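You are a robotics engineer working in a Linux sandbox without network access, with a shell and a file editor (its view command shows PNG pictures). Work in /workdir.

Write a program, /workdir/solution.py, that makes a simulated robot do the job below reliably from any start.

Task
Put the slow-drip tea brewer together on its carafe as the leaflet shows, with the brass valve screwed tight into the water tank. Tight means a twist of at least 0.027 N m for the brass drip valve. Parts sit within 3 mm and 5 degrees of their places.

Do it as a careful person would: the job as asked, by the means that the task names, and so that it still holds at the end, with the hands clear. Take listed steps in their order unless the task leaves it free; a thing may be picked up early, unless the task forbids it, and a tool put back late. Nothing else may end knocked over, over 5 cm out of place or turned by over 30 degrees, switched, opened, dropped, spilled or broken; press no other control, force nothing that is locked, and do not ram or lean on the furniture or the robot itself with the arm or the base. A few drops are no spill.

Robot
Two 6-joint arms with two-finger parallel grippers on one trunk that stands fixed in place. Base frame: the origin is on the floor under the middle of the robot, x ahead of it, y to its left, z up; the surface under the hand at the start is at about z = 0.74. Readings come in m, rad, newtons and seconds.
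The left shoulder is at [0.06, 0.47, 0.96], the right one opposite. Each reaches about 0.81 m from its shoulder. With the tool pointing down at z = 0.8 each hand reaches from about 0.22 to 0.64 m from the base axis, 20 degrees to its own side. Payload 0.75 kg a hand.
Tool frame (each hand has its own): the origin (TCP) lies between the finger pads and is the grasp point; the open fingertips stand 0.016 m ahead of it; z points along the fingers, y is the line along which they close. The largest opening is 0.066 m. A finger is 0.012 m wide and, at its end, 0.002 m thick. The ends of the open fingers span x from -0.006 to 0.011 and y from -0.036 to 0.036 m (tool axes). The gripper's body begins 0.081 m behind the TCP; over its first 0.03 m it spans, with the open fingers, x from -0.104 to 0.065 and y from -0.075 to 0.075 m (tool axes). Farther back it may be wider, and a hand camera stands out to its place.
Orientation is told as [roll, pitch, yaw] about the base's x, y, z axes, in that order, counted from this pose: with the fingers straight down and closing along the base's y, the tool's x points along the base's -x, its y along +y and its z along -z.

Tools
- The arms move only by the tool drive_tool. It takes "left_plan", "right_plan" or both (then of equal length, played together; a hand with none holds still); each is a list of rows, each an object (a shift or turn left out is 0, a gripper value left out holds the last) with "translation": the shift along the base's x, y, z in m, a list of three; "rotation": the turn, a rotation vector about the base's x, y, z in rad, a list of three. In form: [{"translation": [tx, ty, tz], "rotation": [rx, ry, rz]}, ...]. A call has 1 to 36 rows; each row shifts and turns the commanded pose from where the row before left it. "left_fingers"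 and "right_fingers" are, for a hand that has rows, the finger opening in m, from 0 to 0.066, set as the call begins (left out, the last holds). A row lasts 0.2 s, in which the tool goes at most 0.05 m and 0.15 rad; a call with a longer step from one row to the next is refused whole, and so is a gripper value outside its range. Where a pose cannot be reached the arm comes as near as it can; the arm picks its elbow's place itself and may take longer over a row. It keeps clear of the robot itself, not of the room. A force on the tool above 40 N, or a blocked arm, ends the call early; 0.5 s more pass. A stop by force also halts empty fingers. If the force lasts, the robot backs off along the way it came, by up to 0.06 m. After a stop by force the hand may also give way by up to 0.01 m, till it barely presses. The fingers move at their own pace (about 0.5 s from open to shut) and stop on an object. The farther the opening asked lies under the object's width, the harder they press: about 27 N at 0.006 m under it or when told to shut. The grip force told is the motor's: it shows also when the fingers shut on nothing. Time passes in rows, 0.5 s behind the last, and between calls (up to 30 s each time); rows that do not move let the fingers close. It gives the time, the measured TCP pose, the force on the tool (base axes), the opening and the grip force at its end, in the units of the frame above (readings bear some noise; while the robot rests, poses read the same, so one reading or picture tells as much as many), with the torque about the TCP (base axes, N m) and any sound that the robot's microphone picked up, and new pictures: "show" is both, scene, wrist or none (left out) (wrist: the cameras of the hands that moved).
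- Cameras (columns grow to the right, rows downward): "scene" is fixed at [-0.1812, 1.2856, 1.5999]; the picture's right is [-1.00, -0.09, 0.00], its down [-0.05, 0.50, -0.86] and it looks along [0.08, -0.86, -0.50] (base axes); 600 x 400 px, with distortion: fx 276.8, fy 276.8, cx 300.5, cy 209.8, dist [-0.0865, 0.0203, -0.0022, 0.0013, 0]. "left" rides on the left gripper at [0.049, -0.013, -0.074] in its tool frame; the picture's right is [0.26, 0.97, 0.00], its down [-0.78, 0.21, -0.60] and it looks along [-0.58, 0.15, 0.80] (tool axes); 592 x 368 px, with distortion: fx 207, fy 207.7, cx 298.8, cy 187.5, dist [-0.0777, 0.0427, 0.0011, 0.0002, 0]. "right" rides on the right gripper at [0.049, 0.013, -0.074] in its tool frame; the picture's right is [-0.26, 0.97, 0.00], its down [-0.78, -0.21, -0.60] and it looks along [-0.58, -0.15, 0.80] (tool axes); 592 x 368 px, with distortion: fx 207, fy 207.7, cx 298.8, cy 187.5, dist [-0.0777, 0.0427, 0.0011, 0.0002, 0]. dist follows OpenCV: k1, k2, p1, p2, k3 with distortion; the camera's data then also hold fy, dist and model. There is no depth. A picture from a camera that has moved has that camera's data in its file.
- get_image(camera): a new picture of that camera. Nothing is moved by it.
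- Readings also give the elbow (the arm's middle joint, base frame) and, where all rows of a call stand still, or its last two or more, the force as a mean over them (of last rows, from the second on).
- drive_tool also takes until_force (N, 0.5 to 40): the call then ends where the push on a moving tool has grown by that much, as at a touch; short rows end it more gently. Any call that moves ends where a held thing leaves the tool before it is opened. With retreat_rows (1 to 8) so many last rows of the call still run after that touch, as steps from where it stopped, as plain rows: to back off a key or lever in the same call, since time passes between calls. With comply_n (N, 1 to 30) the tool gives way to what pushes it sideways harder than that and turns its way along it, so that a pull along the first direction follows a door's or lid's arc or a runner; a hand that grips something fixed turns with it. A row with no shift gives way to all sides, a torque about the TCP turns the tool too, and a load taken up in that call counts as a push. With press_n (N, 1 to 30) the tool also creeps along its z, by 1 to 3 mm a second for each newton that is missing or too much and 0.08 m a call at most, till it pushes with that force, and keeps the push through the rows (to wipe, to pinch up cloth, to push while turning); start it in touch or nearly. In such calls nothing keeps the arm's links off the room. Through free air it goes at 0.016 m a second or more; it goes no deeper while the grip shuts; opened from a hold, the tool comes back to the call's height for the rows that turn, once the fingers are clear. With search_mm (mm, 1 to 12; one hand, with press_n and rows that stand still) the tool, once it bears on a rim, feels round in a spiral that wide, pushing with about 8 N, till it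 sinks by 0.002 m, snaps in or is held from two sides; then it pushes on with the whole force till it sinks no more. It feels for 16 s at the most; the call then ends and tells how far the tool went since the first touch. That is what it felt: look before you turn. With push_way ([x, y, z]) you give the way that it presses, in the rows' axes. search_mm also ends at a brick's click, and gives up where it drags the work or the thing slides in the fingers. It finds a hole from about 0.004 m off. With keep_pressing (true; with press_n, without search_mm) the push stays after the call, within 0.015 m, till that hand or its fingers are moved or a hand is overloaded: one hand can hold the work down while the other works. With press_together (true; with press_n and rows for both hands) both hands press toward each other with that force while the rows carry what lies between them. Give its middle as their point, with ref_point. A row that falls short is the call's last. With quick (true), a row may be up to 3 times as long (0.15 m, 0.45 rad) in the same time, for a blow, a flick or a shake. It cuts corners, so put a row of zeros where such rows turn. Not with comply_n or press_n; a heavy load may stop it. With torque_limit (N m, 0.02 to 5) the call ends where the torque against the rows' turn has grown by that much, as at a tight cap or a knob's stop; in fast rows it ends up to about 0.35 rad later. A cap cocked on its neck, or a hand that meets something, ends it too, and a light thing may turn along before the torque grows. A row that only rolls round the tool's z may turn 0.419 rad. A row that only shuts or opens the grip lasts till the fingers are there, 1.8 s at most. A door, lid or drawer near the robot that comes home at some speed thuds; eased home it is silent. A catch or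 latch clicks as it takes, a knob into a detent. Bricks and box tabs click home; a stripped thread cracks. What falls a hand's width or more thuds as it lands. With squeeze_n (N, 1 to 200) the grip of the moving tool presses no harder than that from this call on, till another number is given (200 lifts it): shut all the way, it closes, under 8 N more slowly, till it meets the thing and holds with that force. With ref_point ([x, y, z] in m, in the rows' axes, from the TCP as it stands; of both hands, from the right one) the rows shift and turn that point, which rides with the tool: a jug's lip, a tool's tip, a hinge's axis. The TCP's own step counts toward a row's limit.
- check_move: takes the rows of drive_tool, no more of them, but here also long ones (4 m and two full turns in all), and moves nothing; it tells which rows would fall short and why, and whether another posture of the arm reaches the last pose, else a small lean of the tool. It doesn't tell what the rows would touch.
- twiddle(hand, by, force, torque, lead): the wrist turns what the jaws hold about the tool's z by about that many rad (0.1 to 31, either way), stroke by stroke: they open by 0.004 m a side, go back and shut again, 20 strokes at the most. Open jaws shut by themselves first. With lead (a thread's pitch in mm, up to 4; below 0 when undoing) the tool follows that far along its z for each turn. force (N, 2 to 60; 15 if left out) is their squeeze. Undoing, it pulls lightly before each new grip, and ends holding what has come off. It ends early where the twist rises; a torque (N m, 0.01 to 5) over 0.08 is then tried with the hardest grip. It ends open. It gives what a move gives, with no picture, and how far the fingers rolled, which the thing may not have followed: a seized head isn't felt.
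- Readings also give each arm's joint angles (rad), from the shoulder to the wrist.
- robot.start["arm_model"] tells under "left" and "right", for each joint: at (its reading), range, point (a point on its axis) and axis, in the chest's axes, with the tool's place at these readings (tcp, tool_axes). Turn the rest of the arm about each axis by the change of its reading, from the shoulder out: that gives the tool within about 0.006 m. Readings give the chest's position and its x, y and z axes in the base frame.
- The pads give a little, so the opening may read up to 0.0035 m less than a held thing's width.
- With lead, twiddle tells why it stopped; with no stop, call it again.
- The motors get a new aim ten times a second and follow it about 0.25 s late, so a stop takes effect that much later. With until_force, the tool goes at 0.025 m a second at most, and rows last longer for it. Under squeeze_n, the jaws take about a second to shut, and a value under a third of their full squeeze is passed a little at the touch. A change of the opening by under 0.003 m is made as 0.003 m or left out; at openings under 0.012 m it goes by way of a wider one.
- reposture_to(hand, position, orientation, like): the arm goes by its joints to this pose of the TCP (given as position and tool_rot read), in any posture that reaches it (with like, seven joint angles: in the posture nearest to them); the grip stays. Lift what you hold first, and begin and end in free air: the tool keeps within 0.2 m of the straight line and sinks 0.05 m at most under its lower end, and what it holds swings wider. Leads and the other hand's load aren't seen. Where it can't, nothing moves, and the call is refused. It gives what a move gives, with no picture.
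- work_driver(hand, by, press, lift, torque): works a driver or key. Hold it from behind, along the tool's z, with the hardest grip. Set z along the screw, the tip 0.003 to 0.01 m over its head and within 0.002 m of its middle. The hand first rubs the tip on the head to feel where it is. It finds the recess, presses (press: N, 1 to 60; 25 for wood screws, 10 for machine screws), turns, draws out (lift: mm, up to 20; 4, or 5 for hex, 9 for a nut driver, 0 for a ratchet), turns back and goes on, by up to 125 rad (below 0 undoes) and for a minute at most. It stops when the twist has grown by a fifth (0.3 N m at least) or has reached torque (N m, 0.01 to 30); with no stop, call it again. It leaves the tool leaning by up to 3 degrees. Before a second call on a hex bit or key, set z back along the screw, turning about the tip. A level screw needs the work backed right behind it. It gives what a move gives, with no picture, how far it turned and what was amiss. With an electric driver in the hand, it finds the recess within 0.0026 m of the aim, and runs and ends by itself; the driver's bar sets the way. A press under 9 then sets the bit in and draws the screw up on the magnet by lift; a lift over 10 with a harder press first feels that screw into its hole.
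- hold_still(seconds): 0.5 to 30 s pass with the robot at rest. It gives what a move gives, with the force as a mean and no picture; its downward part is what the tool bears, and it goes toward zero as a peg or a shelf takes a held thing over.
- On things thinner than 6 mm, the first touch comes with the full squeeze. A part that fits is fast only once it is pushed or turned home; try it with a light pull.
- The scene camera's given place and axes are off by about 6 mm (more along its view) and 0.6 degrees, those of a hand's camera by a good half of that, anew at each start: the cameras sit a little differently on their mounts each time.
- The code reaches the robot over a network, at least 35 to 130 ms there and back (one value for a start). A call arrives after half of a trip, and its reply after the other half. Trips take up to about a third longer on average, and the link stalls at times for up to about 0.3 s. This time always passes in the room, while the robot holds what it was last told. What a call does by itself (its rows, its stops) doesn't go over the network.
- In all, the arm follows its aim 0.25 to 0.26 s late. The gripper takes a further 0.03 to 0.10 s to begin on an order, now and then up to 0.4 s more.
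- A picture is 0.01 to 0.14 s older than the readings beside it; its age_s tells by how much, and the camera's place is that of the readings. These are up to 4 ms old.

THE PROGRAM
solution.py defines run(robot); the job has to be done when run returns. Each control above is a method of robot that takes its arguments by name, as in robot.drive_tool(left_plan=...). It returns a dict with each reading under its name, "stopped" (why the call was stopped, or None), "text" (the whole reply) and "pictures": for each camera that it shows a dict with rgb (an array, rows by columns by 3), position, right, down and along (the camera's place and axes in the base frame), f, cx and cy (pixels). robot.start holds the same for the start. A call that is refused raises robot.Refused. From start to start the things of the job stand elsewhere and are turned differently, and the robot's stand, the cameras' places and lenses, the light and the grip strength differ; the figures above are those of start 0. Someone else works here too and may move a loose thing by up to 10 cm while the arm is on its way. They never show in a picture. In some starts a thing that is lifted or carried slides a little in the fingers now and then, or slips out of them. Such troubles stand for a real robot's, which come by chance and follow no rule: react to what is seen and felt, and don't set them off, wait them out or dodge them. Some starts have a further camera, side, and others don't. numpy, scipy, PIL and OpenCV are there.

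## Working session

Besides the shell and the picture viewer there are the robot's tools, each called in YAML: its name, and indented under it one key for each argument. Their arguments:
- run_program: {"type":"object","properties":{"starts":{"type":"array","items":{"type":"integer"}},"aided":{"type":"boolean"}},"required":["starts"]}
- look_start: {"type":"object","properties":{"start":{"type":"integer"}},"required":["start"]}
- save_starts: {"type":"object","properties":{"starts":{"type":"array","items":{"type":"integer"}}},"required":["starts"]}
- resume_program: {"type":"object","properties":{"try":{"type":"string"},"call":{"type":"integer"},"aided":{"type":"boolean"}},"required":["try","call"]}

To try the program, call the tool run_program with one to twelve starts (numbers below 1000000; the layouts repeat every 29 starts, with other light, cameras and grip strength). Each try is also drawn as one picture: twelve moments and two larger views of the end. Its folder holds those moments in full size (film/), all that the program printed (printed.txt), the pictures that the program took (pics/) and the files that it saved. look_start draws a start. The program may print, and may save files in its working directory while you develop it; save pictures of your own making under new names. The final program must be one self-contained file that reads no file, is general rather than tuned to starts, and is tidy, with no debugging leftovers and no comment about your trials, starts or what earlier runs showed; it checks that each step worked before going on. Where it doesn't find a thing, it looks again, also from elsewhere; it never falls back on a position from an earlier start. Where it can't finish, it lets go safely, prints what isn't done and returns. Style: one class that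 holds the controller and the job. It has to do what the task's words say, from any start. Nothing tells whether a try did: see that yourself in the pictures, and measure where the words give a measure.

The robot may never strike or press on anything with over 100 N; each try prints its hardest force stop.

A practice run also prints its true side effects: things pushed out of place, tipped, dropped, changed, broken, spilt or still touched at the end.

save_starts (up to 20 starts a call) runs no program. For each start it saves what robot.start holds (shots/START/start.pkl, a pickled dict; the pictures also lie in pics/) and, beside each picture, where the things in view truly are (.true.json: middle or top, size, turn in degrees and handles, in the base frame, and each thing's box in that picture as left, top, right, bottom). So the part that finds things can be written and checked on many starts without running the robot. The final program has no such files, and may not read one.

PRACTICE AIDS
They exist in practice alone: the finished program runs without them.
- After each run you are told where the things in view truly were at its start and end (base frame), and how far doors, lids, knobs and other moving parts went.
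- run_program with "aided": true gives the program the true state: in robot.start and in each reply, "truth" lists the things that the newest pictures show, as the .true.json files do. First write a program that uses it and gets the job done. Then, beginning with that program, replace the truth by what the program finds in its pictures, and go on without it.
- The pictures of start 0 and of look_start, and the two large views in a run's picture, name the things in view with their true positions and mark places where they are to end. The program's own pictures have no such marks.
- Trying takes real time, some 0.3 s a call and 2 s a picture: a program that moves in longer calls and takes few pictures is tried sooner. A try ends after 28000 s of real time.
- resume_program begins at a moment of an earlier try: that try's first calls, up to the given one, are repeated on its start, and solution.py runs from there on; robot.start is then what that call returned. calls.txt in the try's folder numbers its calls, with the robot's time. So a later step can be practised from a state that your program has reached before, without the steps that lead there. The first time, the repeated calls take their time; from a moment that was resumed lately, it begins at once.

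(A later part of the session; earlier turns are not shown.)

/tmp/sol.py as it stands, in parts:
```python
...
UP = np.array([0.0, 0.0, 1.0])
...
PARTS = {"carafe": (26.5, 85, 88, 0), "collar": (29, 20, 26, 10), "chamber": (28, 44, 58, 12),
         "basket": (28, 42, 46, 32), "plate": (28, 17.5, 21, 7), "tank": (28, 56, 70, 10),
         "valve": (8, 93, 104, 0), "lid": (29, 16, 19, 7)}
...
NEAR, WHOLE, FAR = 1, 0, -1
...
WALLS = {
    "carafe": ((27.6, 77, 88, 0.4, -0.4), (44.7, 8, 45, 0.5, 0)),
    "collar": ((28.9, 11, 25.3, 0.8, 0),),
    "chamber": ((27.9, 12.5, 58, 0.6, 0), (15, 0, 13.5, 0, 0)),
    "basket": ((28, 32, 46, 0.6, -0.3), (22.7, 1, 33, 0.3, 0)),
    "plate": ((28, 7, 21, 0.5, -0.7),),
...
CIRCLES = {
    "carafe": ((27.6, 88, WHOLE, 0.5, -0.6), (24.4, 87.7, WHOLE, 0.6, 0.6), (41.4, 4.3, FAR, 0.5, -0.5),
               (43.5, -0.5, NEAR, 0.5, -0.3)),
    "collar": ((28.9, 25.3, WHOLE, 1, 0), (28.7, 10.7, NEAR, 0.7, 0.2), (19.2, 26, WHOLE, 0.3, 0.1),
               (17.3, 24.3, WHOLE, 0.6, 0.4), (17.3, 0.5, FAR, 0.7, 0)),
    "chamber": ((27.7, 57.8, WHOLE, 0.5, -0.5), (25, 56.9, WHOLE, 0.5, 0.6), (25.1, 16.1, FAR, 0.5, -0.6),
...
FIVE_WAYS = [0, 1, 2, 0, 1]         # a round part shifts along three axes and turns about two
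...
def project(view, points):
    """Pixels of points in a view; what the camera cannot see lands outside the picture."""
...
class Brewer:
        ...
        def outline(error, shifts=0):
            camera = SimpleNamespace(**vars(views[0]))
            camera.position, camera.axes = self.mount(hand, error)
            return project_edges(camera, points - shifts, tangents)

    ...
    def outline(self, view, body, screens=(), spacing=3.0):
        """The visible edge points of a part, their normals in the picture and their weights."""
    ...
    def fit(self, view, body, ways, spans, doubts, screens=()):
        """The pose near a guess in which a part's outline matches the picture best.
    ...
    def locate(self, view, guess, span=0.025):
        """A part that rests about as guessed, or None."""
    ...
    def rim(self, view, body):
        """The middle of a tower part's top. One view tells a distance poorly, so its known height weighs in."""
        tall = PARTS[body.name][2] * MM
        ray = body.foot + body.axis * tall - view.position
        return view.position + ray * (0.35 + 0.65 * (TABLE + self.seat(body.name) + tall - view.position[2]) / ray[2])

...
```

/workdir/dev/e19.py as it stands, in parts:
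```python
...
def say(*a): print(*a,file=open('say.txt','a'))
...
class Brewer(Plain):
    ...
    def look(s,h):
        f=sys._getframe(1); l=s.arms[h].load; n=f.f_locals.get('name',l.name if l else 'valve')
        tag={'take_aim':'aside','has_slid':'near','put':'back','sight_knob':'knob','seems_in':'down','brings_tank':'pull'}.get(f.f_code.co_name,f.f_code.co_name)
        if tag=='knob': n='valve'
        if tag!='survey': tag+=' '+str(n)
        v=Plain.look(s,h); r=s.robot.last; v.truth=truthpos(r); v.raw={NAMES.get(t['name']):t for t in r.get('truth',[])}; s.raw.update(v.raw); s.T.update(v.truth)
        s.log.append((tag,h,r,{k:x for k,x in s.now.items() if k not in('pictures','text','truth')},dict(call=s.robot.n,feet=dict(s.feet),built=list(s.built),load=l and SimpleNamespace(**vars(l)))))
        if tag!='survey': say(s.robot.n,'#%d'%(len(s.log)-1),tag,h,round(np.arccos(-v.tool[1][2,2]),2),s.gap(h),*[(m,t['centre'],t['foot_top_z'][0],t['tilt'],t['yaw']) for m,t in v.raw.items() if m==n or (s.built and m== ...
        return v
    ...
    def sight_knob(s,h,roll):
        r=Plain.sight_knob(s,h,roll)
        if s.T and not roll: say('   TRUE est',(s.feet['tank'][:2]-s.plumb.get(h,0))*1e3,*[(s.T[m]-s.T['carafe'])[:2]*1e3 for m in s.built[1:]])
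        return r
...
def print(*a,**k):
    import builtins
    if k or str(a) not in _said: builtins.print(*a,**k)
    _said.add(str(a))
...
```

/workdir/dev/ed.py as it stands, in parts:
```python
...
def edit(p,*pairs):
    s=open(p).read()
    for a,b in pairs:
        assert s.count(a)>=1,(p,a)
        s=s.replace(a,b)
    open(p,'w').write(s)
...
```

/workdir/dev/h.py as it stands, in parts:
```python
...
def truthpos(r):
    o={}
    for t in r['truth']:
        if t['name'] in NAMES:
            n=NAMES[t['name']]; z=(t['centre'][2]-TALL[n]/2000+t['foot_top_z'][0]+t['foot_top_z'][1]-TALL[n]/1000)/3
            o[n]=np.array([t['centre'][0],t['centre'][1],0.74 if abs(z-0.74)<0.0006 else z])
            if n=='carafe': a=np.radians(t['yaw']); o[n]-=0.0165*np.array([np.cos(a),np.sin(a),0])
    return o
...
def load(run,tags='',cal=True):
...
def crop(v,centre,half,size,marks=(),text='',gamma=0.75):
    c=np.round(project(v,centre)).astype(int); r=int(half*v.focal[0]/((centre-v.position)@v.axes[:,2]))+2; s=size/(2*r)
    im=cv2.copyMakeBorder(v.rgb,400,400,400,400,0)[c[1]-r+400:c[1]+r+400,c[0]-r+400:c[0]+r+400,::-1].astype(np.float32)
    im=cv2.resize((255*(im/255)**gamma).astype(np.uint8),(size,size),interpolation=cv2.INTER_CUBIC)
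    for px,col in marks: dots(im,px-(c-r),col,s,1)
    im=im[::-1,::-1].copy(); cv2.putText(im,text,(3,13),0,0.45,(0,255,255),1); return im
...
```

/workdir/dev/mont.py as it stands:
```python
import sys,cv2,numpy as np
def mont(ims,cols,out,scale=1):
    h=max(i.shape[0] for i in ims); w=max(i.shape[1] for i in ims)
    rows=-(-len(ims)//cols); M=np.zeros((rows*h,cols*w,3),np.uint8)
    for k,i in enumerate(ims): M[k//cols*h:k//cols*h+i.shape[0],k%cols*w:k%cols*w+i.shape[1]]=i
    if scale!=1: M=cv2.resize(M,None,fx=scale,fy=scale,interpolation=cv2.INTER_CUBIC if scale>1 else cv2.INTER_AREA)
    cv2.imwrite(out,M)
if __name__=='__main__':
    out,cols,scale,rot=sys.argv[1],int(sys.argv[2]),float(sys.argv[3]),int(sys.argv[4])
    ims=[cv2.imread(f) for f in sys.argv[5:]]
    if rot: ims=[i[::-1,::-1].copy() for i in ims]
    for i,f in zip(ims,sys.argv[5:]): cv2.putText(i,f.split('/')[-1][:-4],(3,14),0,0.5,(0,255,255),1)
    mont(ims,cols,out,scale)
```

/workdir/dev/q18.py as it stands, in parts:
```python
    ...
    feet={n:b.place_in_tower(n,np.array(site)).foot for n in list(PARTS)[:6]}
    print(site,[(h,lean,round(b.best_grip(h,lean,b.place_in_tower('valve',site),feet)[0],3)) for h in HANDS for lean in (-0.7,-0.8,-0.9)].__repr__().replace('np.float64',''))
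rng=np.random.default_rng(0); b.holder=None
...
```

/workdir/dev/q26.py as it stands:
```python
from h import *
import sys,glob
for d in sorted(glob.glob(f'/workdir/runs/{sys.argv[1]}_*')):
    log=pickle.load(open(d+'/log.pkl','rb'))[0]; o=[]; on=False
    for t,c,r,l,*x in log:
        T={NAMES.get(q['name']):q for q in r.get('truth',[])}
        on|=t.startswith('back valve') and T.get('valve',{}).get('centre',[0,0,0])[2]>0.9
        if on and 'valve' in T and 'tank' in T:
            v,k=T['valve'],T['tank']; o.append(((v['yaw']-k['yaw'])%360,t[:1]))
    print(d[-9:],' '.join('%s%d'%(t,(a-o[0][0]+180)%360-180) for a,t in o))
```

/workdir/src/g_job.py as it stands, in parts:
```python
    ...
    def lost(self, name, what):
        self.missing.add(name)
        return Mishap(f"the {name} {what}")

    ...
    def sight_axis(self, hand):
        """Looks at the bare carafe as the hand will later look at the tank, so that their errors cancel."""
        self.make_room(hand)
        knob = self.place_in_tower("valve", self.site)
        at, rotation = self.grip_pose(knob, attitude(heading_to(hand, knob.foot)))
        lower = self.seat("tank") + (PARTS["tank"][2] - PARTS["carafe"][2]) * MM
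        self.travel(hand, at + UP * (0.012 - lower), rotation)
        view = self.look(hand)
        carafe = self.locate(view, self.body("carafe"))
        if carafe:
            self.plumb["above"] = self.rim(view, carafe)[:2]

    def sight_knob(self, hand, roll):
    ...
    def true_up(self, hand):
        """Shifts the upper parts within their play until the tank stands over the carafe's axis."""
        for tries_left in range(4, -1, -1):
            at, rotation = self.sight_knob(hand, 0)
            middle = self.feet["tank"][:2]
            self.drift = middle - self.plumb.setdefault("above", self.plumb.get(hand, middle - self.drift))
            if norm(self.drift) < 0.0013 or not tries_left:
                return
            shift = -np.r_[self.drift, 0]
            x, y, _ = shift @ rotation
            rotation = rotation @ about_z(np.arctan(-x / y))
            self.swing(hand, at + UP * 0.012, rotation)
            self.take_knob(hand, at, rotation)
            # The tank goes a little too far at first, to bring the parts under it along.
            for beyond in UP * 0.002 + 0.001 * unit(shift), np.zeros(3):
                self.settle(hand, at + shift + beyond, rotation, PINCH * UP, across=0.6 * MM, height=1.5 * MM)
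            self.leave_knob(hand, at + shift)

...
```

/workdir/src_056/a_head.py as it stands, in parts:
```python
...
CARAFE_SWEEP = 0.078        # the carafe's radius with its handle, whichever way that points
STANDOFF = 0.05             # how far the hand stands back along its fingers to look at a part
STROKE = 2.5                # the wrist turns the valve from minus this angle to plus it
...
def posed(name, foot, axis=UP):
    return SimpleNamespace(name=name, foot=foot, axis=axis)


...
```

```bash
cd /workdir; python - <<'E'
import sys; sys.path.insert(0,'dev')
from ed import edit
edit('dev/e19.py',
("say('   TRUE est',(s.feet['tank'][:2]-s.plumb.get(h,0))*1e3,","say('   TRUE est',(s.feet['tank'][:2]-s.plumb.get('above',0))*1e3,(s.feet['tank'][:2]-s.plumb.get(h,0))*1e3,"),
("        if tag=='knob': n='valve'\n","        if tag=='knob': n='valve'\n        if tag=='sight_axis': n='carafe'\n"))
E
grep -n "self.plumb = " src/a_head.py; cd dev; cat > q28.py <<'E'
from h import *
E=[]
for d in sorted(glob.glob(f'/workdir/runs/{sys.argv[1]}_*')):
    run=d.split('/')[-1]; b,V=load(run,'sight_axis|knob'); out=[]; e0=None
    L=[[np.array(x[1:-1].split(),float) for x in re.findall(r'\[[^\]]*\]',l)] for l in open(d+'/say.txt') if 'TRUE' in l]
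    for v in V:
        n='carafe' if v.tag.startswith('sight_axis') else 'tank'
        if n=='tank' and abs(v.q[5])>0.3: continue
        t=b.locate(v,posed(n,np.r_[v.meta['feet'][n]]))
        if t is None or n not in v.truth: out.append(n+' none'); continue
        e=(b.rim(v,t)-v.truth[n])[:2]*1e3
        if n=='carafe': e0=e; out.append('carafe %s %.2f'%(e,t.score))
        else: out.append(e-e0)
    new=np.mean([o for o in out if not isinstance(o,str)],0); old=np.mean([l[0]-l[-1] for l in L],0); E.append([*new,*old])
    print(run[4:],[o for o in out if isinstance(o,str)],'new',new,'old',old,'true',*[l[-1] for l in L])
E=np.array(E); print('mean',E.mean(0),'rms',np.sqrt((E**2).mean(0)))
E
timeout 550 python q28.py 058; timeout 200 python q26.py 058; grep -n -B12 -A14 -m1 "search" ../runs/058_start176/say.txt | cut -c1-200
```

```text
start166 ['carafe [-4.5  0.5] 1.09'] new [0.8 0.6] old [ 0.5 -0.4] true [ 1.  -3.6] [-1.  -2.6] [-1.  -0.6]
start168 ['carafe [-0.7 -0.9] 1.21'] new [-0.1  0.6] old [-0.2  0.3] true [ 2.  -1.4] [ 1.  -0.4]
start169 ['carafe [ 6.5 -3.6] 0.98'] new [-0.5  0.3] old [ 0.  -1.1] true [2. 2.] [ 0. -0.] [1. 1.] [-1. -0.]
start170 ['carafe [ 3.1 -3.2] 1.13'] new [ 0.3 -0.2] old [ 0.5 -0.7] true [ 3.1 -0.5] [0.1 0.5]
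start171 ['carafe [1.3 2.5] 1.11'] new [0.6 0.4] old [1.8 0.4] true [ 1.4 -1.2] [-0.6 -1.2]
start172 ['carafe [ 2.  -3.7] 1.13'] new [-0.5 -0.5] old [-0.6 -0.9] true [ 2.5 -2.5] [0.5 0.5]
start173 ['carafe [-3.  -1.3] 1.11'] new [-1.4 -1.4] old [-1.5 -1.3] true [4.3 0.4] [0.3 0.4] [2.3 1.4]
start174 ['carafe [-4.5 -1.4] 1.06'] new [0.4 0.4] old [0.5 0.3] true [-1.3  1.9] [-0.3 -1.1]
start175 ['carafe [0.5 2.8] 1.10'] new [ 0.  -1.2] old [-0.  -1.1] true [ 2.7 -2.1] [0.7 0.9]
start176 ['carafe none', 'carafe [-3.3  1.3] 1.01'] new [1.2 0.8] old [ 0.3 -0.2] true [-0.8  2.7] [-0.8  0.7]
start2015 ['carafe [ 1.3 -1.6] 1.02'] new [-0.4 -0.3] old [ 6.3 -3. ] true [ 3.1 -1.5] [-1.9 -0.5] [-2.9  0.5] [-3.9  1.5] [-1.9  0.5]
start28 ['carafe [-3.4 -2.3] 1.00'] new [-1.1  0.1] old [-1.1  0.3] true [4.3 0.4] [ 1.3 -0.6]
mean [-0.1 -0.   0.5 -0.6] rms [0.7 0.7 2.  1.1]
_start166 b0 k0 k72 k142 k0 k-1 k-1 k-1 p-1 p-1 a-1 n-1 b-2
_start168 b0 k0 k73 k142 k1 k0 k0 p0 p0 a0 n0 b0
_start169 b0 k0 k76 k152 k6 k7 k5 k5 k5 k5 p5 p5 a5 n5 b5
_start170 b0 k0 k73 k150 k-2 k-2 k-2 p-2 p-2 a-2 n-2 b-2
_start171 b0 k0 k74 k150 k-2 k-1 k-2 k-2 p-2 p-2 a-2 n-2 b-2
_start172 b0 k0 k74 k151 k0 k0 k0 p0 p0 a0 n0 b0
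_start173 b0 k0 k72 k153 k1 k1 k0 k1 p1 p1 a1 n1 b1
_start174 b0 k0 k77 k153 k0 k0 k0 p0 p0 a0 n0 b0
_start175 b0 k0 k74 k148 k1 k0 k0 p0 p0 s0 s0 p0 p0 a0 n0 b0
_start176 b0 k0 k71 k147 k0 k1 k1 k1 p1 p1 a1 n1 b1
start2015 b0 k0 k77 k150 k1 k1 k0 k0 k0 k1 k0 p0 p0 a0 n0 b0
8_start28 b0 k0 k73 k149 k1 k1 k0 p0 p0 a0 n0 b0
22-111 #29 aside collar left 0.0 0.0566 ('carafe', [0.397, 0.173, 0.784], 0.74, 0, 65.0) ('collar', [0.397, 0.076, 0.863], 0.849, 1, -133.0)
23-       locate_load collar ('1.05', array([-3.4,  1.5,  2. ]), 'tilt 0.0')
24-       locate_top carafe ('0.14', array([-43.2, -71.4,   1.3]), 'tilt 0.5')
25-114 #30 aside collar left 0.0 0.0566 ('carafe', [0.397, 0.173, 0.784], 0.74, 0, 65.0) ('collar', [0.408, 0.083, 0.865], 0.851, 1, -133.0)
26-       locate_load collar ('1.04', array([-3.6,  1.8,  2. ]), 'tilt 0.2')
27-       locate_top carafe ('0.14', array([-32.6, -62.8,   4.4]), 'tilt 0.2')
28-117 #31 aside collar left 0.0 0.0566 ('collar', [0.428, 0.268, 0.783], 0.77, 1, -129.0)
29-       locate_load collar ('0.86', array([-2.6,  1.2,  0.2]), 'tilt 0.6')
30-121 #32 near collar left 0.02 0.0566 ('collar', [0.427, 0.269, 0.761], 0.747, 0, -128.0)
31-       locate_load collar ('0.75', array([-2.9,  1.1,  0.5]), 'tilt 0.2')
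32-128 #33 back collar left 0.02 0.066 ('collar', [0.43, 0.268, 0.753], 0.74, 0, -129.0)
33-       locate collar ('0.89', array([-3.9,  1.6,  0.1]), 'tilt 0.4')
34:131 #34 search carafe left 0.1 0.066 ('carafe', [0.397, 0.173, 0.784], 0.74, 0, 64.0)
35-       sight ('0.61', array([390.5, 159.9, 732.6]), array([-0., -0.,  1.]))
36-134 #35 search carafe left 0.39 0.066 ('carafe', [0.397, 0.173, 0.784], 0.74, 0, 64.0)
37-       sight ('0.64', array([388.3, 159.9, 739.8]), array([-0., -0.,  1.]))
38-PLAN carafe left 0 0.060 from [388.3 159.9 740. ] [0. 0. 1.] to [361.5  90.1 740. ] [0. 0. 1.]
39-137 #36 pick carafe left 0.0 0.066 ('carafe', [0.397, 0.173, 0.784], 0.74, 0, 64.0)
40-       locate carafe ('0.99', array([-2.9,  0.4,  1.1]), 'tilt 0.4')
41-140 #37 pick carafe left 0.0 0.066 ('carafe', [0.397, 0.173, 0.784], 0.74, 0, 64.0)
42-       locate carafe ('0.97', array([-2.6,  0.6,  0.7]), 'tilt 0.4')
43-147 #38 aside carafe left 0.01 0.0547 ('carafe', [0.373, 0.102, 0.81], 0.766, 0, 56.0)
44-       locate_load carafe ('0.92', array([-4. ,  1.7,  1.3]), 'tilt 0.2')
45-151 #39 near carafe left 0.01 0.0547 ('carafe', [0.374, 0.103, 0.789], 0.745, 0, 56.0)
46-       locate_load carafe ('0.95', array([-3.7,  1. ,  1.7]), 'tilt 0.0')
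47-158 #40 back carafe left 0.01 0.0658 ('carafe', [0.374, 0.103, 0.784], 0.74, 0, 56.0)
48-       locate carafe ('0.99', array([-3.8,  0.9,  1.6]), 'tilt 0.4')
```

```bash
cd /workdir; for s in 169 170; do echo == $s; grep -h "stroke\|knob valve\|back valve\|down valve\|pull valve" runs/058_start$s/say.txt | sed -E 's/np.float64//; s/([0-9]\.[0-9]{3})[0-9]+/\1/' | cut -c1-200; done; for d in runs/058_*; do echo $d $(grep -h "stroke" $d/say.txt | sed -E 's/ moves.*//; s/np.float64//; s/ +stroke//; s/([0-9]\.[0-9]{2})[0-9]+/\1/' | tail -n +3 | tr '\n' ';'); done; grep "OFF\|PLAN" runs/058_start2015/say.txt | cut -c1-170; grep -n "plumb" src/*.py
```

```text
== 169
357 #80 down valve left 0.0 0.014 ('tank', [0.443, 0.261, 0.943], 0.908, 0, 8.0) ('valve', [0.443, 0.261, 0.966], 0.914, 0, -98.0)
361 #81 back valve left 0.01 0.065 ('tank', [0.443, 0.261, 0.943], 0.908, 0, 8.0) ('valve', [0.443, 0.261, 0.966], 0.914, 0, -99.0)
365 #82 knob valve left 0.01 0.065 ('tank', [0.443, 0.261, 0.943], 0.908, 0, 8.0) ('valve', [0.443, 0.261, 0.966], 0.914, 0, -99.0)
      stroke 4 ((4.957), False) Mz (0.02, 4.7) moves [-0.1 -0.1  0. ] [ 0.3 -0.2 -1.4] [ 0.3 -0.3 -1.5]
377 #83 knob valve left 0.01 0.065 ('tank', [0.444, 0.261, 0.943], 0.908, 0, 8.0) ('valve', [0.444, 0.261, 0.965], 0.913, 0, -23.0)
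      stroke 4 ((4.948), False) Mz (0.05, 9.9) moves [-0.5  0.2  0.2] [ 0.1 -0.4 -1.2] [ 0.2 -0.4 -1.3]
390 #84 knob valve left 0.01 0.065 ('tank', [0.443, 0.261, 0.943], 0.908, 0, 9.0) ('valve', [0.443, 0.261, 0.964], 0.912, 0, 54.0)
      stroke 4 ((4.957), False) Mz (0.14, 10.2) moves [ 0.2  0.1 -0.1] [ 0.8  0.4 -2. ] [ 0.9  0.3 -2.1]
405 #85 knob valve left 0.01 0.065 ('tank', [0.444, 0.261, 0.943], 0.908, 0, -114.0) ('valve', [0.444, 0.261, 0.963], 0.911, 0, 145.0)
      stroke 8 ((0.034), True) Mz (-0.08, -1.0) moves [-0.1 -0.4 -0.2] [ 0.  -0.9 -0.9] [ 0.3 -0.9 -0.9]
417 #86 knob valve left 0.01 0.065 ('tank', [0.445, 0.261, 0.943], 0.908, 0, -113.0) ('valve', [0.445, 0.261, 0.963], 0.911, 0, 147.0)
      stroke 7 ((0.647), False) Mz (0.13, 5.9) moves [ 0.1  0.  -0.1] [-0.   0.  -1.7] [-0.1 -0.  -1.8]
428 #87 knob valve left 0.01 0.065 ('tank', [0.445, 0.262, 0.943], 0.908, 0, -135.0) ('valve', [0.445, 0.262, 0.963], 0.911, 0, 123.0)
444 #88 knob valve left 0.0 0.065 ('tank', [0.443, 0.26, 0.943], 0.908, 0, -134.0) ('valve', [0.443, 0.26, 0.963], 0.911, 0, 124.0)
457 #89 knob valve left 0.01 0.065 ('tank', [0.444, 0.261, 0.943], 0.908, 0, -134.0) ('valve', [0.444, 0.261, 0.963], 0.911, 0, 124.0)
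476 #90 knob valve left 0.0 0.065 ('tank', [0.442, 0.26, 0.943], 0.908, 0, -134.0) ('valve', [0.442, 0.26, 0.963], 0.911, 0, 124.0)
== 170
380 #82 down valve left 0.01 0.014 ('tank', [0.364, 0.153, 0.943], 0.908, 0, 73.0) ('valve', [0.364, 0.153, 0.967], 0.914, 0, -121.0)
384 #83 back valve left 0.02 0.065 ('tank', [0.364, 0.153, 0.943], 0.908, 0, 73.0) ('valve', [0.364, 0.153, 0.967], 0.915, 0, -121.0)
388 #84 knob valve left 0.01 0.065 ('tank', [0.364, 0.153, 0.943], 0.908, 0, 73.0) ('valve', [0.364, 0.153, 0.967], 0.915, 0, -121.0)
      stroke 4 ((4.962), False) Mz (0.0, 5.6) moves [ 0.1 -0.1 -0.1] [ 0.6  0.7 -1.6] [ 0.7  0.7 -1.6]
402 #85 knob valve left 0.02 0.065 ('tank', [0.365, 0.152, 0.943], 0.908, 0, 72.0) ('valve', [0.365, 0.152, 0.965], 0.913, 0, -49.0)
      stroke 4 ((4.962), False) Mz (0.05, 11.6) moves [ 0.1 -0.1 -0. ] [ 0.1 -0.3 -1.5] [ 0.2 -0.4 -1.6]
417 #86 knob valve left 0.01 0.065 ('tank', [0.365, 0.153, 0.943], 0.908, 0, 72.0) ('valve', [0.365, 0.153, 0.964], 0.912, 0, 28.0)
      stroke 4 ((2.689), True) Mz (-0.03, 0.0) moves [ 0.3  0.  -0.5] [ 1.  -0.7 -1.5] [ 1.1 -0.5 -1.2]
431 #87 knob valve left 0.01 0.065 ('tank', [0.366, 0.153, 0.943], 0.908, 0, 69.0) ('valve', [0.366, 0.153, 0.963], 0.911, 0, -127.0)
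      stroke 7 ((0.655), False) Mz (0.12, 9.4) moves [0.1 0.1 0.1] [ 0.6  0.2 -2.1] [ 0.6  0.2 -2.2]
442 #88 knob valve left 0.0 0.065 ('tank', [0.366, 0.153, 0.943], 0.908, 0, 36.0) ('valve', [0.366, 0.153, 0.963], 0.911, 0, -160.0)
457 #89 knob valve left 0.0 0.065 ('tank', [0.363, 0.154, 0.943], 0.908, 0, 36.0) ('valve', [0.363, 0.154, 0.963], 0.911, 0, -160.0)
runs/058_start166 4 ((2.78), True) Mz (-0.07, 9.1); 7 ((0.72), False) Mz (0.12, 17.1);
runs/058_start168 4 ((2.53), True) Mz (-0.06, 1.4); 7 ((0.73), False) Mz (0.11, 16.3);
runs/058_start169 4 ((4.95), False) Mz (0.14, 10.2); 8 ((0.03), True) Mz (-0.08, -1.0); 7 ((0.64), False) Mz (0.13, 5.9);
runs/058_start170 4 ((2.68), True) Mz (-0.03, 0.0); 7 ((0.65), False) Mz (0.12, 9.4);
runs/058_start171 4 ((4.97), False) Mz (0.1, 8.9); 8 ((0.19), True) Mz (-0.04, 2.8); 7 ((0.66), False) Mz (0.14, 13.0);
runs/058_start172 4 ((2.65), True) Mz (-0.07, 1.3); 7 ((0.65), False) Mz (0.11, 11.8);
runs/058_start173 4 ((2.67), True) Mz (-0.04, 3.2); 7 ((0.68), False) Mz (0.16, 13.9);
runs/058_start174 4 ((2.86), True) Mz (-0.06, -0.1); 7 ((0.67), False) Mz (0.08, 9.6);
runs/058_start175 4 ((2.68), True) Mz (-0.05, 5.8); 7 ((0.67), False) Mz (0.15, 21.0);
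runs/058_start176 4 ((4.99), False) Mz (0.09, 5.6); 8 ((0.49), True) Mz (-0.09, 2.9); 7 ((0.70), False) Mz (0.14, 6.1);
runs/058_start2015 4 ((4.98), False) Mz (0.08, 2.2); 8 ((0.18), True) Mz (-0.06, 0.1); 7 ((0.68), False) Mz (0.12, 11.2);
runs/058_start28 4 ((2.59), True) Mz (-0.02, 0.9); 7 ((0.69), False) Mz (0.07, 10.8);
PLAN lid left 0 0.060 from [452.1 236.4 740. ] [0. 0. 1.] to [325. 395. 740.] [0. 0. 1.]
PLAN carafe left 0 0.060 from [337.8   4.5 740. ] [0. 0. 1.] to [435.1 240.  740. ] [0. 0. 1.]
PLAN collar left 0.54 0.024 from [ 420.5 -126.5  740. ] [0. 0. 1.] to [436.6 239.  818. ] [0. 0. 1.]
   OFF collar est [ 6.6 -3.7] [ 0.1 -0.5]
PLAN chamber right 0 0.060 from [ 309.4 -351.2  740. ] [0. 0. 1.] to [ 325. -155.  740.] [0. 0. 1.]
PLAN chamber left 0.54 0.043 from [ 326.7 -153.1  740. ] [0. 0. 1.] to [442.1 234.8 832. ] [0. 0. 1.]
   OFF chamber est [ 8.3 -4.5] [ 0.1 -0.5] [ 1.1 -1.5]
PLAN basket left 0 0.037 from [467.7 365.3 740. ] [0. 0. 1.] to [442.8 235.1 858. ] [0. 0. 1.]
   OFF basket est [ 8.  -2.3] [ 0.1 -0.5] [ 1.1 -0.5] [1.1 0.5]
PLAN plate right 0.3 0.055 from [ 565.9 -101.   740. ] [0. 0. 1.] to [475. -30. 740.] [0. 0. 1.]
PLAN plate left 0.3 0.033 from [476.6 -27.  740. ] [0. 0. 1.] to [444.8 236.4 897. ] [0. 0. 1.]
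   OFF plate est [ 6.  -4.6] [ 0.1 -0.5] [ 0.1 -0.5] [ 0.1 -1.5] [-0.9 -1.5]
PLAN tank right 0 0.060 from [ 459.7 -315.   740. ] [0. 0. 1.] to [ 375. -180.  740.] [0. 0. 1.]
PLAN tank left 0.74 0.045 from [ 376.8 -180.2  740. ] [0. 0. 1.] to [442.7 233.8 908. ] [0. 0. 1.]
   OFF tank est [ 5.8 -5.3] [ 0.1 -0.5] [ 0.1 -0.5] [ 0.1 -1.5] [-0.9 -1.5] [-0.9 -2.5]
PLAN valve left 0 0.054 from [321. 171. 751.] [0. 0. 1.] to [442.1 233.8 914.5] [0. 0. 1.]
   OFF valve est [ 5.8 -5.3] [ 0.1 -0.5] [ 0.1 -1.5] [ 0.1 -1.5] [ 0.1 -2.5] [-0.9 -3.5] [-0.9 -3.5]
PLAN lid left 0 0.037 from [326.8 394.  740. ] [0. 0. 1.] to [441.9 232.4 971. ] [0. 0. 1.]
   OFF lid est [ 5.9 -0.9] [-0.9  0.5] [-1.9  0.5] [-0.9  0.5] [-1.9  0.5] [-0.9  1.5] [-0.9  1.5] [0.1 1.5]
src/b_move.py:14:        self.plumb = {}             # where each hand finds that axis
src/g_job.py:141:                self.plumb.setdefault(hand, place[:2] - self.drift)
src/g_job.py:142:                if attempt == 0:    # The part has some play on the one below; that keeps the tower plumb.
src/g_job.py:175:            self.drift = self.rim(view, found)[:2] - self.plumb[hand]
src/g_job.py:193:            self.plumb["above"] = self.rim(view, carafe)[:2]
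src/g_job.py:241:            self.drift = middle - self.plumb.setdefault("above", self.plumb.get(hand, middle - self.drift))
src/g_job.py:314:                self.site, self.plumb = None, {}
```

```bash
cd /workdir; sed -n '/PLAN carafe/,/PLAN chamber right/p' runs/058_start2015/say.txt | cut -c1-190; grep "TRUE" runs/058_start2015/say.txt | cut -c1-150; cd dev; cat > q29.py <<'E'
from h import *
for d in sorted(glob.glob('/workdir/runs/04[37]_*')+glob.glob('/workdir/runs/05[578]_*')):
    if not os.path.exists(d+'/log.pkl'): continue
    log=pickle.load(open(d+'/log.pkl','rb'))[0]; p0=None; o=[]
    for t,c,r,l,*x in log:
        if not x or not x[0]['built']: p0=None; o=[]; continue
        T=truthpos(r) if 'truth' in r else {}
        if 'carafe' in T:
            p=T['carafe'][:2]*1e3
            if p0 is None: p0=last=p
            if norm(p-last)>1.3: o.append('%s %s'%(t,p-p0)); last=p
    print(d[14:],o)
E
timeout 550 python q29.py
```

```text
PLAN carafe left 0 0.060 from [337.8   4.5 740. ] [0. 0. 1.] to [435.1 240.  740. ] [0. 0. 1.]
91 #25 pick carafe left 0.01 0.066 ('carafe', [0.321, 0.002, 0.784], 0.74, 0, -165.0)
       locate carafe ('1.21', array([ 1.1, -1.5,  0.6]), 'tilt 0.3')
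94 #26 pick carafe left 0.0 0.066 ('carafe', [0.321, 0.002, 0.784], 0.74, 0, -165.0)
       locate carafe ('1.24', array([ 1.4, -1.8,  1. ]), 'tilt 0.6')
100 #27 aside carafe left 0.01 0.0548 ('carafe', [0.422, 0.232, 0.811], 0.767, 0, -137.0)
       locate_load carafe ('1.05', array([ 1.8, -1.6,  1.8]), 'tilt 0.7')
104 #28 near carafe left 0.02 0.0548 ('carafe', [0.422, 0.229, 0.79], 0.744, 1, -137.0)
       locate_load carafe ('1.00', array([ 1.3, -1.2,  2.5]), 'tilt 0.3')
111 #29 back carafe left 0.01 0.0658 ('carafe', [0.423, 0.229, 0.784], 0.74, 0, -137.0)
       locate carafe ('0.95', array([ 1.5, -1.3,  1.5]), 'tilt 0.4')
114 #30 sight_axis valve left 0.01 0.0658 ('carafe', [0.423, 0.229, 0.784], 0.74, 0, -137.0) ('valve', [0.321, 0.173, 0.803], 0.751, 0, -87.0)
       locate carafe ('1.02', array([ 1.9, -1.4,  1.1]), 'tilt 0.6')
PLAN collar left 0.54 0.024 from [ 420.5 -126.5  740. ] [0. 0. 1.] to [436.6 239.  818. ] [0. 0. 1.]
117 #31 pick collar left 0.54 0.0658 ('collar', [0.42, -0.124, 0.753], 0.74, 0, -37.0)
       locate collar ('1.38', array([-0.3, -1. ,  2.2]), 'tilt 0.3')
120 #32 pick collar left 0.54 0.0658 ('collar', [0.42, -0.124, 0.753], 0.74, 0, -37.0)
       locate collar ('1.35', array([-0.2, -0.8,  2.1]), 'tilt 0.3')
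126 #33 aside collar left 0.54 0.0563 ('carafe', [0.423, 0.229, 0.784], 0.74, 0, -137.0) ('collar', [0.437, 0.242, 0.855], 0.842, 0, 16.0)
       locate_load collar ('1.53', array([-1.2, -2.1,  2.3]), 'tilt 0.3')
       locate_top carafe ('0.87', array([ 1.3, -1.9,  1.3]), 'tilt 0.5')
130 #34 near collar left 0.54 0.0563 ('carafe', [0.423, 0.229, 0.784], 0.74, 0, -137.0) ('collar', [0.438, 0.238, 0.847], 0.834, 0, 16.0)
       locate_load collar ('1.57', array([-1.5, -1.9,  2.2]), 'tilt 0.1')
140 #35 aside collar left 0.54 0.0559 ('carafe', [0.429, 0.226, 0.784], 0.74, 0, -136.0) ('collar', [0.439, 0.24, 0.859], 0.84, 11, 19.0)
       locate_load collar ('1.65', array([ 1.5, -1.4,  8.1]), 'tilt 10.7')
       locate_top carafe ('0.88', array([ 1.5, -1.7,  1.3]), 'tilt 0.5')
144 #36 near collar left 0.36 0.0559 ('carafe', [0.429, 0.226, 0.784], 0.74, 0, -136.0) ('collar', [0.443, 0.239, 0.847], 0.834, 0, 19.0)
       locate_load collar ('1.41', array([ 0.3, -1.3,  2.5]), 'tilt 0.3')
150 #37 back collar left 0.36 0.066 ('carafe', [0.43, 0.226, 0.784], 0.74, 0, -136.0) ('collar', [0.442, 0.237, 0.831], 0.818, 0, 19.0)
       locate collar ('1.71', array([ 0.1, -2.2,  1.7]), 'tilt 0.2')
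   OFF collar est [ 6.6 -3.7] [ 0.1 -0.5]
PLAN chamber right 0 0.060 from [ 309.4 -351.2  740. ] [0. 0. 1.] to [ 325. -155.  740.] [0. 0. 1.]
   TRUE est [ 9.7 -4.5] [ 0.1 -0.5] [ 1.1 -1.5] [ 2.1 -1.5] [ 2.1 -1.5] [ 3.1 -1.5] [ 3.1 -1.5]
   TRUE est [ 4.2 -3.3] [-0.9  0.5] [-1.9  0.5] [-0.9 -0.5] [-1.9  0.5] [-1.9 -0.5] [-1.9 -0.5]
   TRUE est [ 3.5 -2.8] [-0.9  0.5] [-1.9  0.5] [-1.9  0.5] [-1.9  0.5] [-2.9  0.5] [-2.9  0.5]
   TRUE est [ 2.3 -0.9] [-0.9  0.5] [-1.9  1.5] [-2.9  1.5] [-2.9  1.5] [-3.9  1.5] [-3.9  1.5]
   TRUE est [ 4.4 -3.1] [-0.9  0.5] [-1.9  0.5] [-1.9  0.5] [-1.9  0.5] [-1.9  0.5] [-1.9  0.5]
043_start20 []
043_start21 []
043_start22 []
043_start25 []
043_start26 []
043_start28 []
047_start100 []
047_start110 []
047_start114 []
047_start120 []
047_start127 []
047_start142 []
047_start143 []
047_start150 []
047_start157 []
047_start28 []
055_start160 []
055_start161 []
055_start162 []
055_start163 []
055_start164 []
055_start165 []
055_start166 ['knob valve [ 1.3 -1. ]']
055_start167 []
057_start2015 ['back collar [ 1.2 -1.2]']
058_start166 []
058_start168 []
058_start169 ['down valve [ 1.1 -1.3]']
058_start170 []
058_start171 []
058_start172 []
058_start173 []
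058_start174 []
058_start175 []
058_start176 ['back collar [-1. -1.]']
058_start2015 ['aside collar [ 5.8 -2.8]']
058_start28 []
```

```bash
cd /workdir/dev; cat > q30.py <<'E'
from h import *
E=[]; ims=[]
for d in sorted(glob.glob('/workdir/runs/047_*')+glob.glob('/workdir/runs/05[58]_*')):
    run=d.split('/')[-1]; b,V=load(run,'knob'); out=[]; T={}
    for v in V:
        T.update(v.truth)
        if abs(v.q[5])>0.3 or 'carafe' not in T: continue
        F=v.meta['feet']; t=b.locate(v,posed('tank',F['tank'])); et=(b.rim(v,t)-T['tank'])[:2]*1e3
        scr=[posed(n,F[n]) for n in('collar','basket','plate')]
        c=b.fit(v,posed('carafe',F['carafe']),np.eye(3)[FIVE_WAYS],[0.008,0.008,0,0,0],[0.01,0.01,0.001,0.004,0.004],scr)
        out.append([*((c.foot-T['carafe'])[:2]*1e3-et),c.score*10,c.shown*10])
        if len(out)==1 and len(ims)<6: ims.append(crop(v,c.foot+UP*0.1,0.07,400,[(project(v,b.outline(v,c,scr)[0]),(0,0,255))]))
    if out: print(run,np.mean(out,0),np.std(out,0)[:2]); E.append(np.mean(out,0))
E=np.array(E); print(E.mean(0),E.std(0)); cv2.imwrite('/tmp/a.png',np.vstack([np.hstack(ims[:3]),np.hstack(ims[3:6])]))
E
timeout 570 python q30.py
```

```text
047_start100 [-0.4 -0.3  9.6  9.8] [0. 0.]
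047_start110 [4.  5.4 7.5 9.8] [2.3 3.1]
047_start114 [0.5 1.2 7.3 9.8] [0.3 0.2]
047_start120 [-0.5 -0.9  7.2  9.8] [0.3 0.7]
047_start127 [-2.   2.3  7.4  9.9] [0.5 1.9]
047_start142 [-3.5  1.8  6.2  9.9] [0.4 0.9]
047_start143 [0.6 0.6 7.7 9.8] [0.1 0.1]
047_start150 [-0.9 -0.5  8.   9.8] [0. 0.]
047_start157 [-2.6  1.3  7.6  9.8] [1.4 0.9]
047_start28 [1.8 0.2 9.1 9.8] [0.2 0.4]
055_start160 [-4.1  1.3  7.3  9.8] [0. 0.]
055_start161 [0.5 0.2 5.9 9.8] [0.3 0.3]
055_start162 [-2.2 -0.1  9.2  9.8] [0. 0.]
055_start163 [2.2 7.5 5.5 9.8] [0.3 1. ]
055_start164 [ 0.2 -0.4  8.5  9.8] [0.1 0.3]
055_start165 [-1.3  3.8  5.5  9.9] [0.4 0.1]
055_start166 [-2.4 -1.2  8.1  9.8] [0.1 0.3]
055_start167 [0.8 0.6 7.3 9.8] [0.  0.1]
058_start166 [-1.6  0.1  6.3  9.8] [0.1 0.3]
058_start168 [-2.  -0.2  7.5  9.8] [0.5 0.5]
058_start169 [3.3 9.2 6.5 9.8] [0.3 0.1]
058_start170 [-4.1  3.   6.4  9.9] [0.4 0. ]
058_start171 [-1.9 -0.1  9.1  9.8] [0.5 0. ]
058_start172 [0.6 0.7 7.7 9.8] [0.3 0.5]
058_start173 [1.  1.8 7.2 9.8] [1.1 0.8]
058_start174 [-0.9  1.1  9.3  9.8] [0.  0.5]
058_start175 [0.5 1.1 9.2 9.8] [0.2 0.4]
058_start176 [-0.9 -0.2  9.5  9.8] [0.6 0.1]
058_start2015 [3.6 6.  7.1 9.8] [0.8 1. ]
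058_start28 [1.8 0.2 9.2 9.8] [0.2 0.5]
[-0.3  1.5  7.7  9.8] [2.1 2.5 1.2 0. ]
```

View /tmp/a.png

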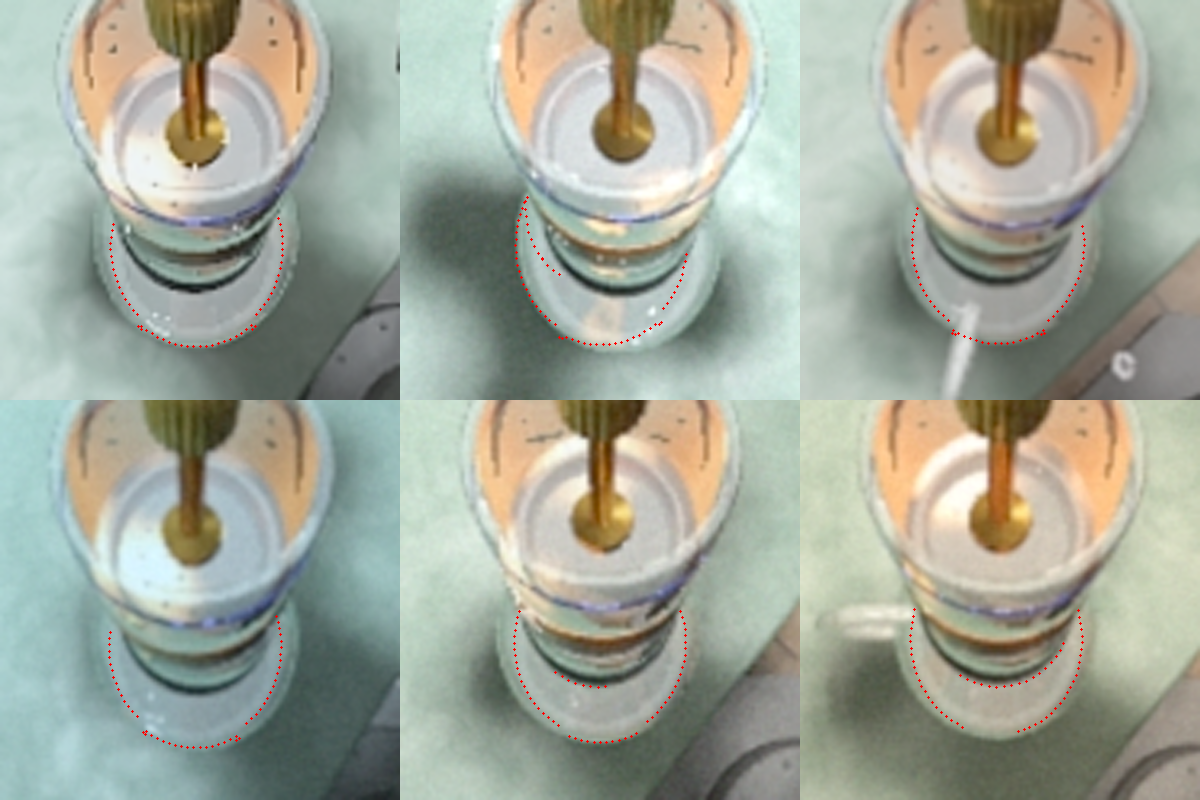

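```bash
cd /workdir/dev; cat > q31.py <<'E'
from h import *
D=[]
if os.path.exists('/tmp/knob.pkl'): D=pickle.load(open('/tmp/knob.pkl','rb'))
else:
  for d in sorted(glob.glob('/workdir/runs/047_*')+glob.glob('/workdir/runs/05[58]_*')):
    run=d.split('/')[-1]; b,V=load(run,'knob'); T={}; out=[]
    for v in V:
        T.update(v.truth)
        if 'carafe' not in T: continue
        F=v.meta['feet']; t=b.locate(v,posed('tank',F['tank'])); v.et=(b.rim(v,t)-T['tank'])[:2]*1e3; v.T=dict(T); v.features={}; out.append(v)
    D.append((run,out))
  pickle.dump(D,open('/tmp/knob.pkl','wb'))
b=load('058_start28','nothing')[0]
PARTS['belly']=(44.7,45,45,0); WALLS['belly']=((44.7,44,45,0,0),); g=GLASS; import builtins
GLASS=g+('belly',)
for C in [((44.7,45,WHOLE,.5,-.5),),((44.7,48,WHOLE,.5,-.5),),((44.7,42,WHOLE,.5,-.5),),((44.7,45,WHOLE,.1,-.8),),((44.7,45,WHOLE,.8,-.1),)]:
    CIRCLES['belly']=C; E=[]; ims=[]; E2=[]
    for run,V in D:
        out=[]; o2=[]
        for v in V:
            F=v.meta['feet']; scr=[posed(n,F[n]) for n in('collar','plate')]+[posed('lid',F['tank']+UP*0.052)]
            c=b.fit(v,posed('belly',F['carafe']),np.eye(3)[FIVE_WAYS],[0.008,0.008,0,0,0],[0.01,0.01,0.0003,0.001,0.001],scr)
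            e=(c.foot-v.T['carafe'])[:2]*1e3-v.et; R=v.tool[1]; (out if abs(v.q[5])<0.3 else o2).append([*(e@R[:2,:2]),c.score*10])
            if len(out)==1 and len(ims)<6 and abs(v.q[5])<0.3: ims.append(crop(v,c.foot+UP*0.1,0.07,400,[(project(v,b.outline(v,c,scr)[0]),(0,0,255))]))
            v.features={}
        if out: E.append(np.mean(out,0)); E2.append(np.mean(o2,0))
    E=np.array(E); E2=np.array(E2); print(C,E.mean(0),E.std(0),'max',norm((E-E.mean(0))[:,:2],axis=1).max().round(1),'| rolled',E2.mean(0),E2.std(0),flush=True)
    if C[0][1]==45 and C[0][3]==.5: cv2.imwrite('/tmp/a.png',np.vstack([np.hstack(ims[:3]),np.hstack(ims[3:6])])); print(E.T)
E
timeout 570 python q31.py
```

```text
((44.7, 45, 0, 0.5, -0.5),) [-0.7  0.8  7.7] [1.  1.9 1.8] max 6.2 | rolled [-2.9  0.4  5.4] [1.  2.4 1.1]
[[-0.7 -1.1 -1.1 -3.4  0.1  0.1 -1.2 -0.4 -0.4 -0.1  0.1 -2.7  0.4 -2.4 -1.3 -0.6 -0.4 -0.2 -0.1 -1.9 -0.6  0.4  0.6 -1.3 -1.1  0.9 -0.5 -0.8 -1.7 -1.1]
 [-0.5  0.3  1.6 -2.6 -0.1 -0.   1.5 -0.4 -0.7  7.   0.3  3.1 -1.4  1.8  0.   0.8 -2.4  1.1 -1.1  0.3  2.4  1.  -0.8  1.7  2.8 -0.3  0.4  2.   1.3  4.2]
 [ 9.6 11.   7.2  7.1  8.1  6.6  7.1  7.1  9.   4.3 10.8  5.3 10.2  6.4  7.8  8.   7.7  9.8  7.1 11.1  7.8  6.5  7.2  7.8  5.6 10.   7.   6.1  8.   4.5]]
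((44.7, 48, 0, 0.5, -0.5),) [-0.8  0.7  7.5] [1.  1.9 1.8] max 6.6 | rolled [-2.9  0.1  5.2] [1.  2.4 1.1]
((44.7, 42, 0, 0.5, -0.5),) [-0.7  0.8  8.5] [1.  1.9 1.9] max 6.0 | rolled [-3.   0.5  5.7] [1.  2.6 1.2]
((44.7, 45, 0, 0.1, -0.8),) [-0.8  1.   7. ] [1.  2.1 1.6] max 6.1 | rolled [-2.9  0.4  4.9] [1.  2.5 1.4]
((44.7, 45, 0, 0.8, -0.1),) [-0.5  0.2  8.7] [0.9 1.2 1.6] max 4.0 | rolled [-2.4 -0.7  6.6] [1.5 2.1 0.9]
```

```bash
cd /workdir; python - <<'E'
import sys; sys.path.insert(0,'dev')
from ed import edit
edit('src/g_job.py',
('''                self.plumb.setdefault(hand, place[:2] - self.drift)
''','''                known = self.plumb.setdefault(hand, place[:2] - self.drift)
                if name == "collar":    # If it has stuck, it may have dragged the carafe along.
                    self.plumb = {whose: axis + place[:2] - known for whose, axis in self.plumb.items()}
'''),
('''        if carafe:
            self.plumb["above"] = self.rim(view, carafe)[:2]
''','''        if carafe is None:
            raise self.lost(self.built.pop(), "is not where it was set down")
        self.plumb["above"] = self.rim(view, carafe)[:2]
'''),
('''            if norm(self.drift) < 0.0013 or not tries_left:
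''','''            if not (tries_left and 0.0013 < norm(self.drift) < WHOLE_PLAY):
'''),
("self.site, self.plumb = None, {}","self.site, self.plumb, self.drift = None, {}, np.zeros(2)"))
edit('src/b_move.py',("# where each hand finds that axis","# where each hand finds that axis, and the look from above"))
edit('src/a_head.py',("STANDOFF = 0.05 ","WHOLE_PLAY = 0.009          # the farthest that the tank can stand off the carafe's axis\nSTANDOFF = 0.05 "))
E
./mk.sh dev/e19.py; awk 'length>120' src/*.py
```

```text
1629 solution.py
```

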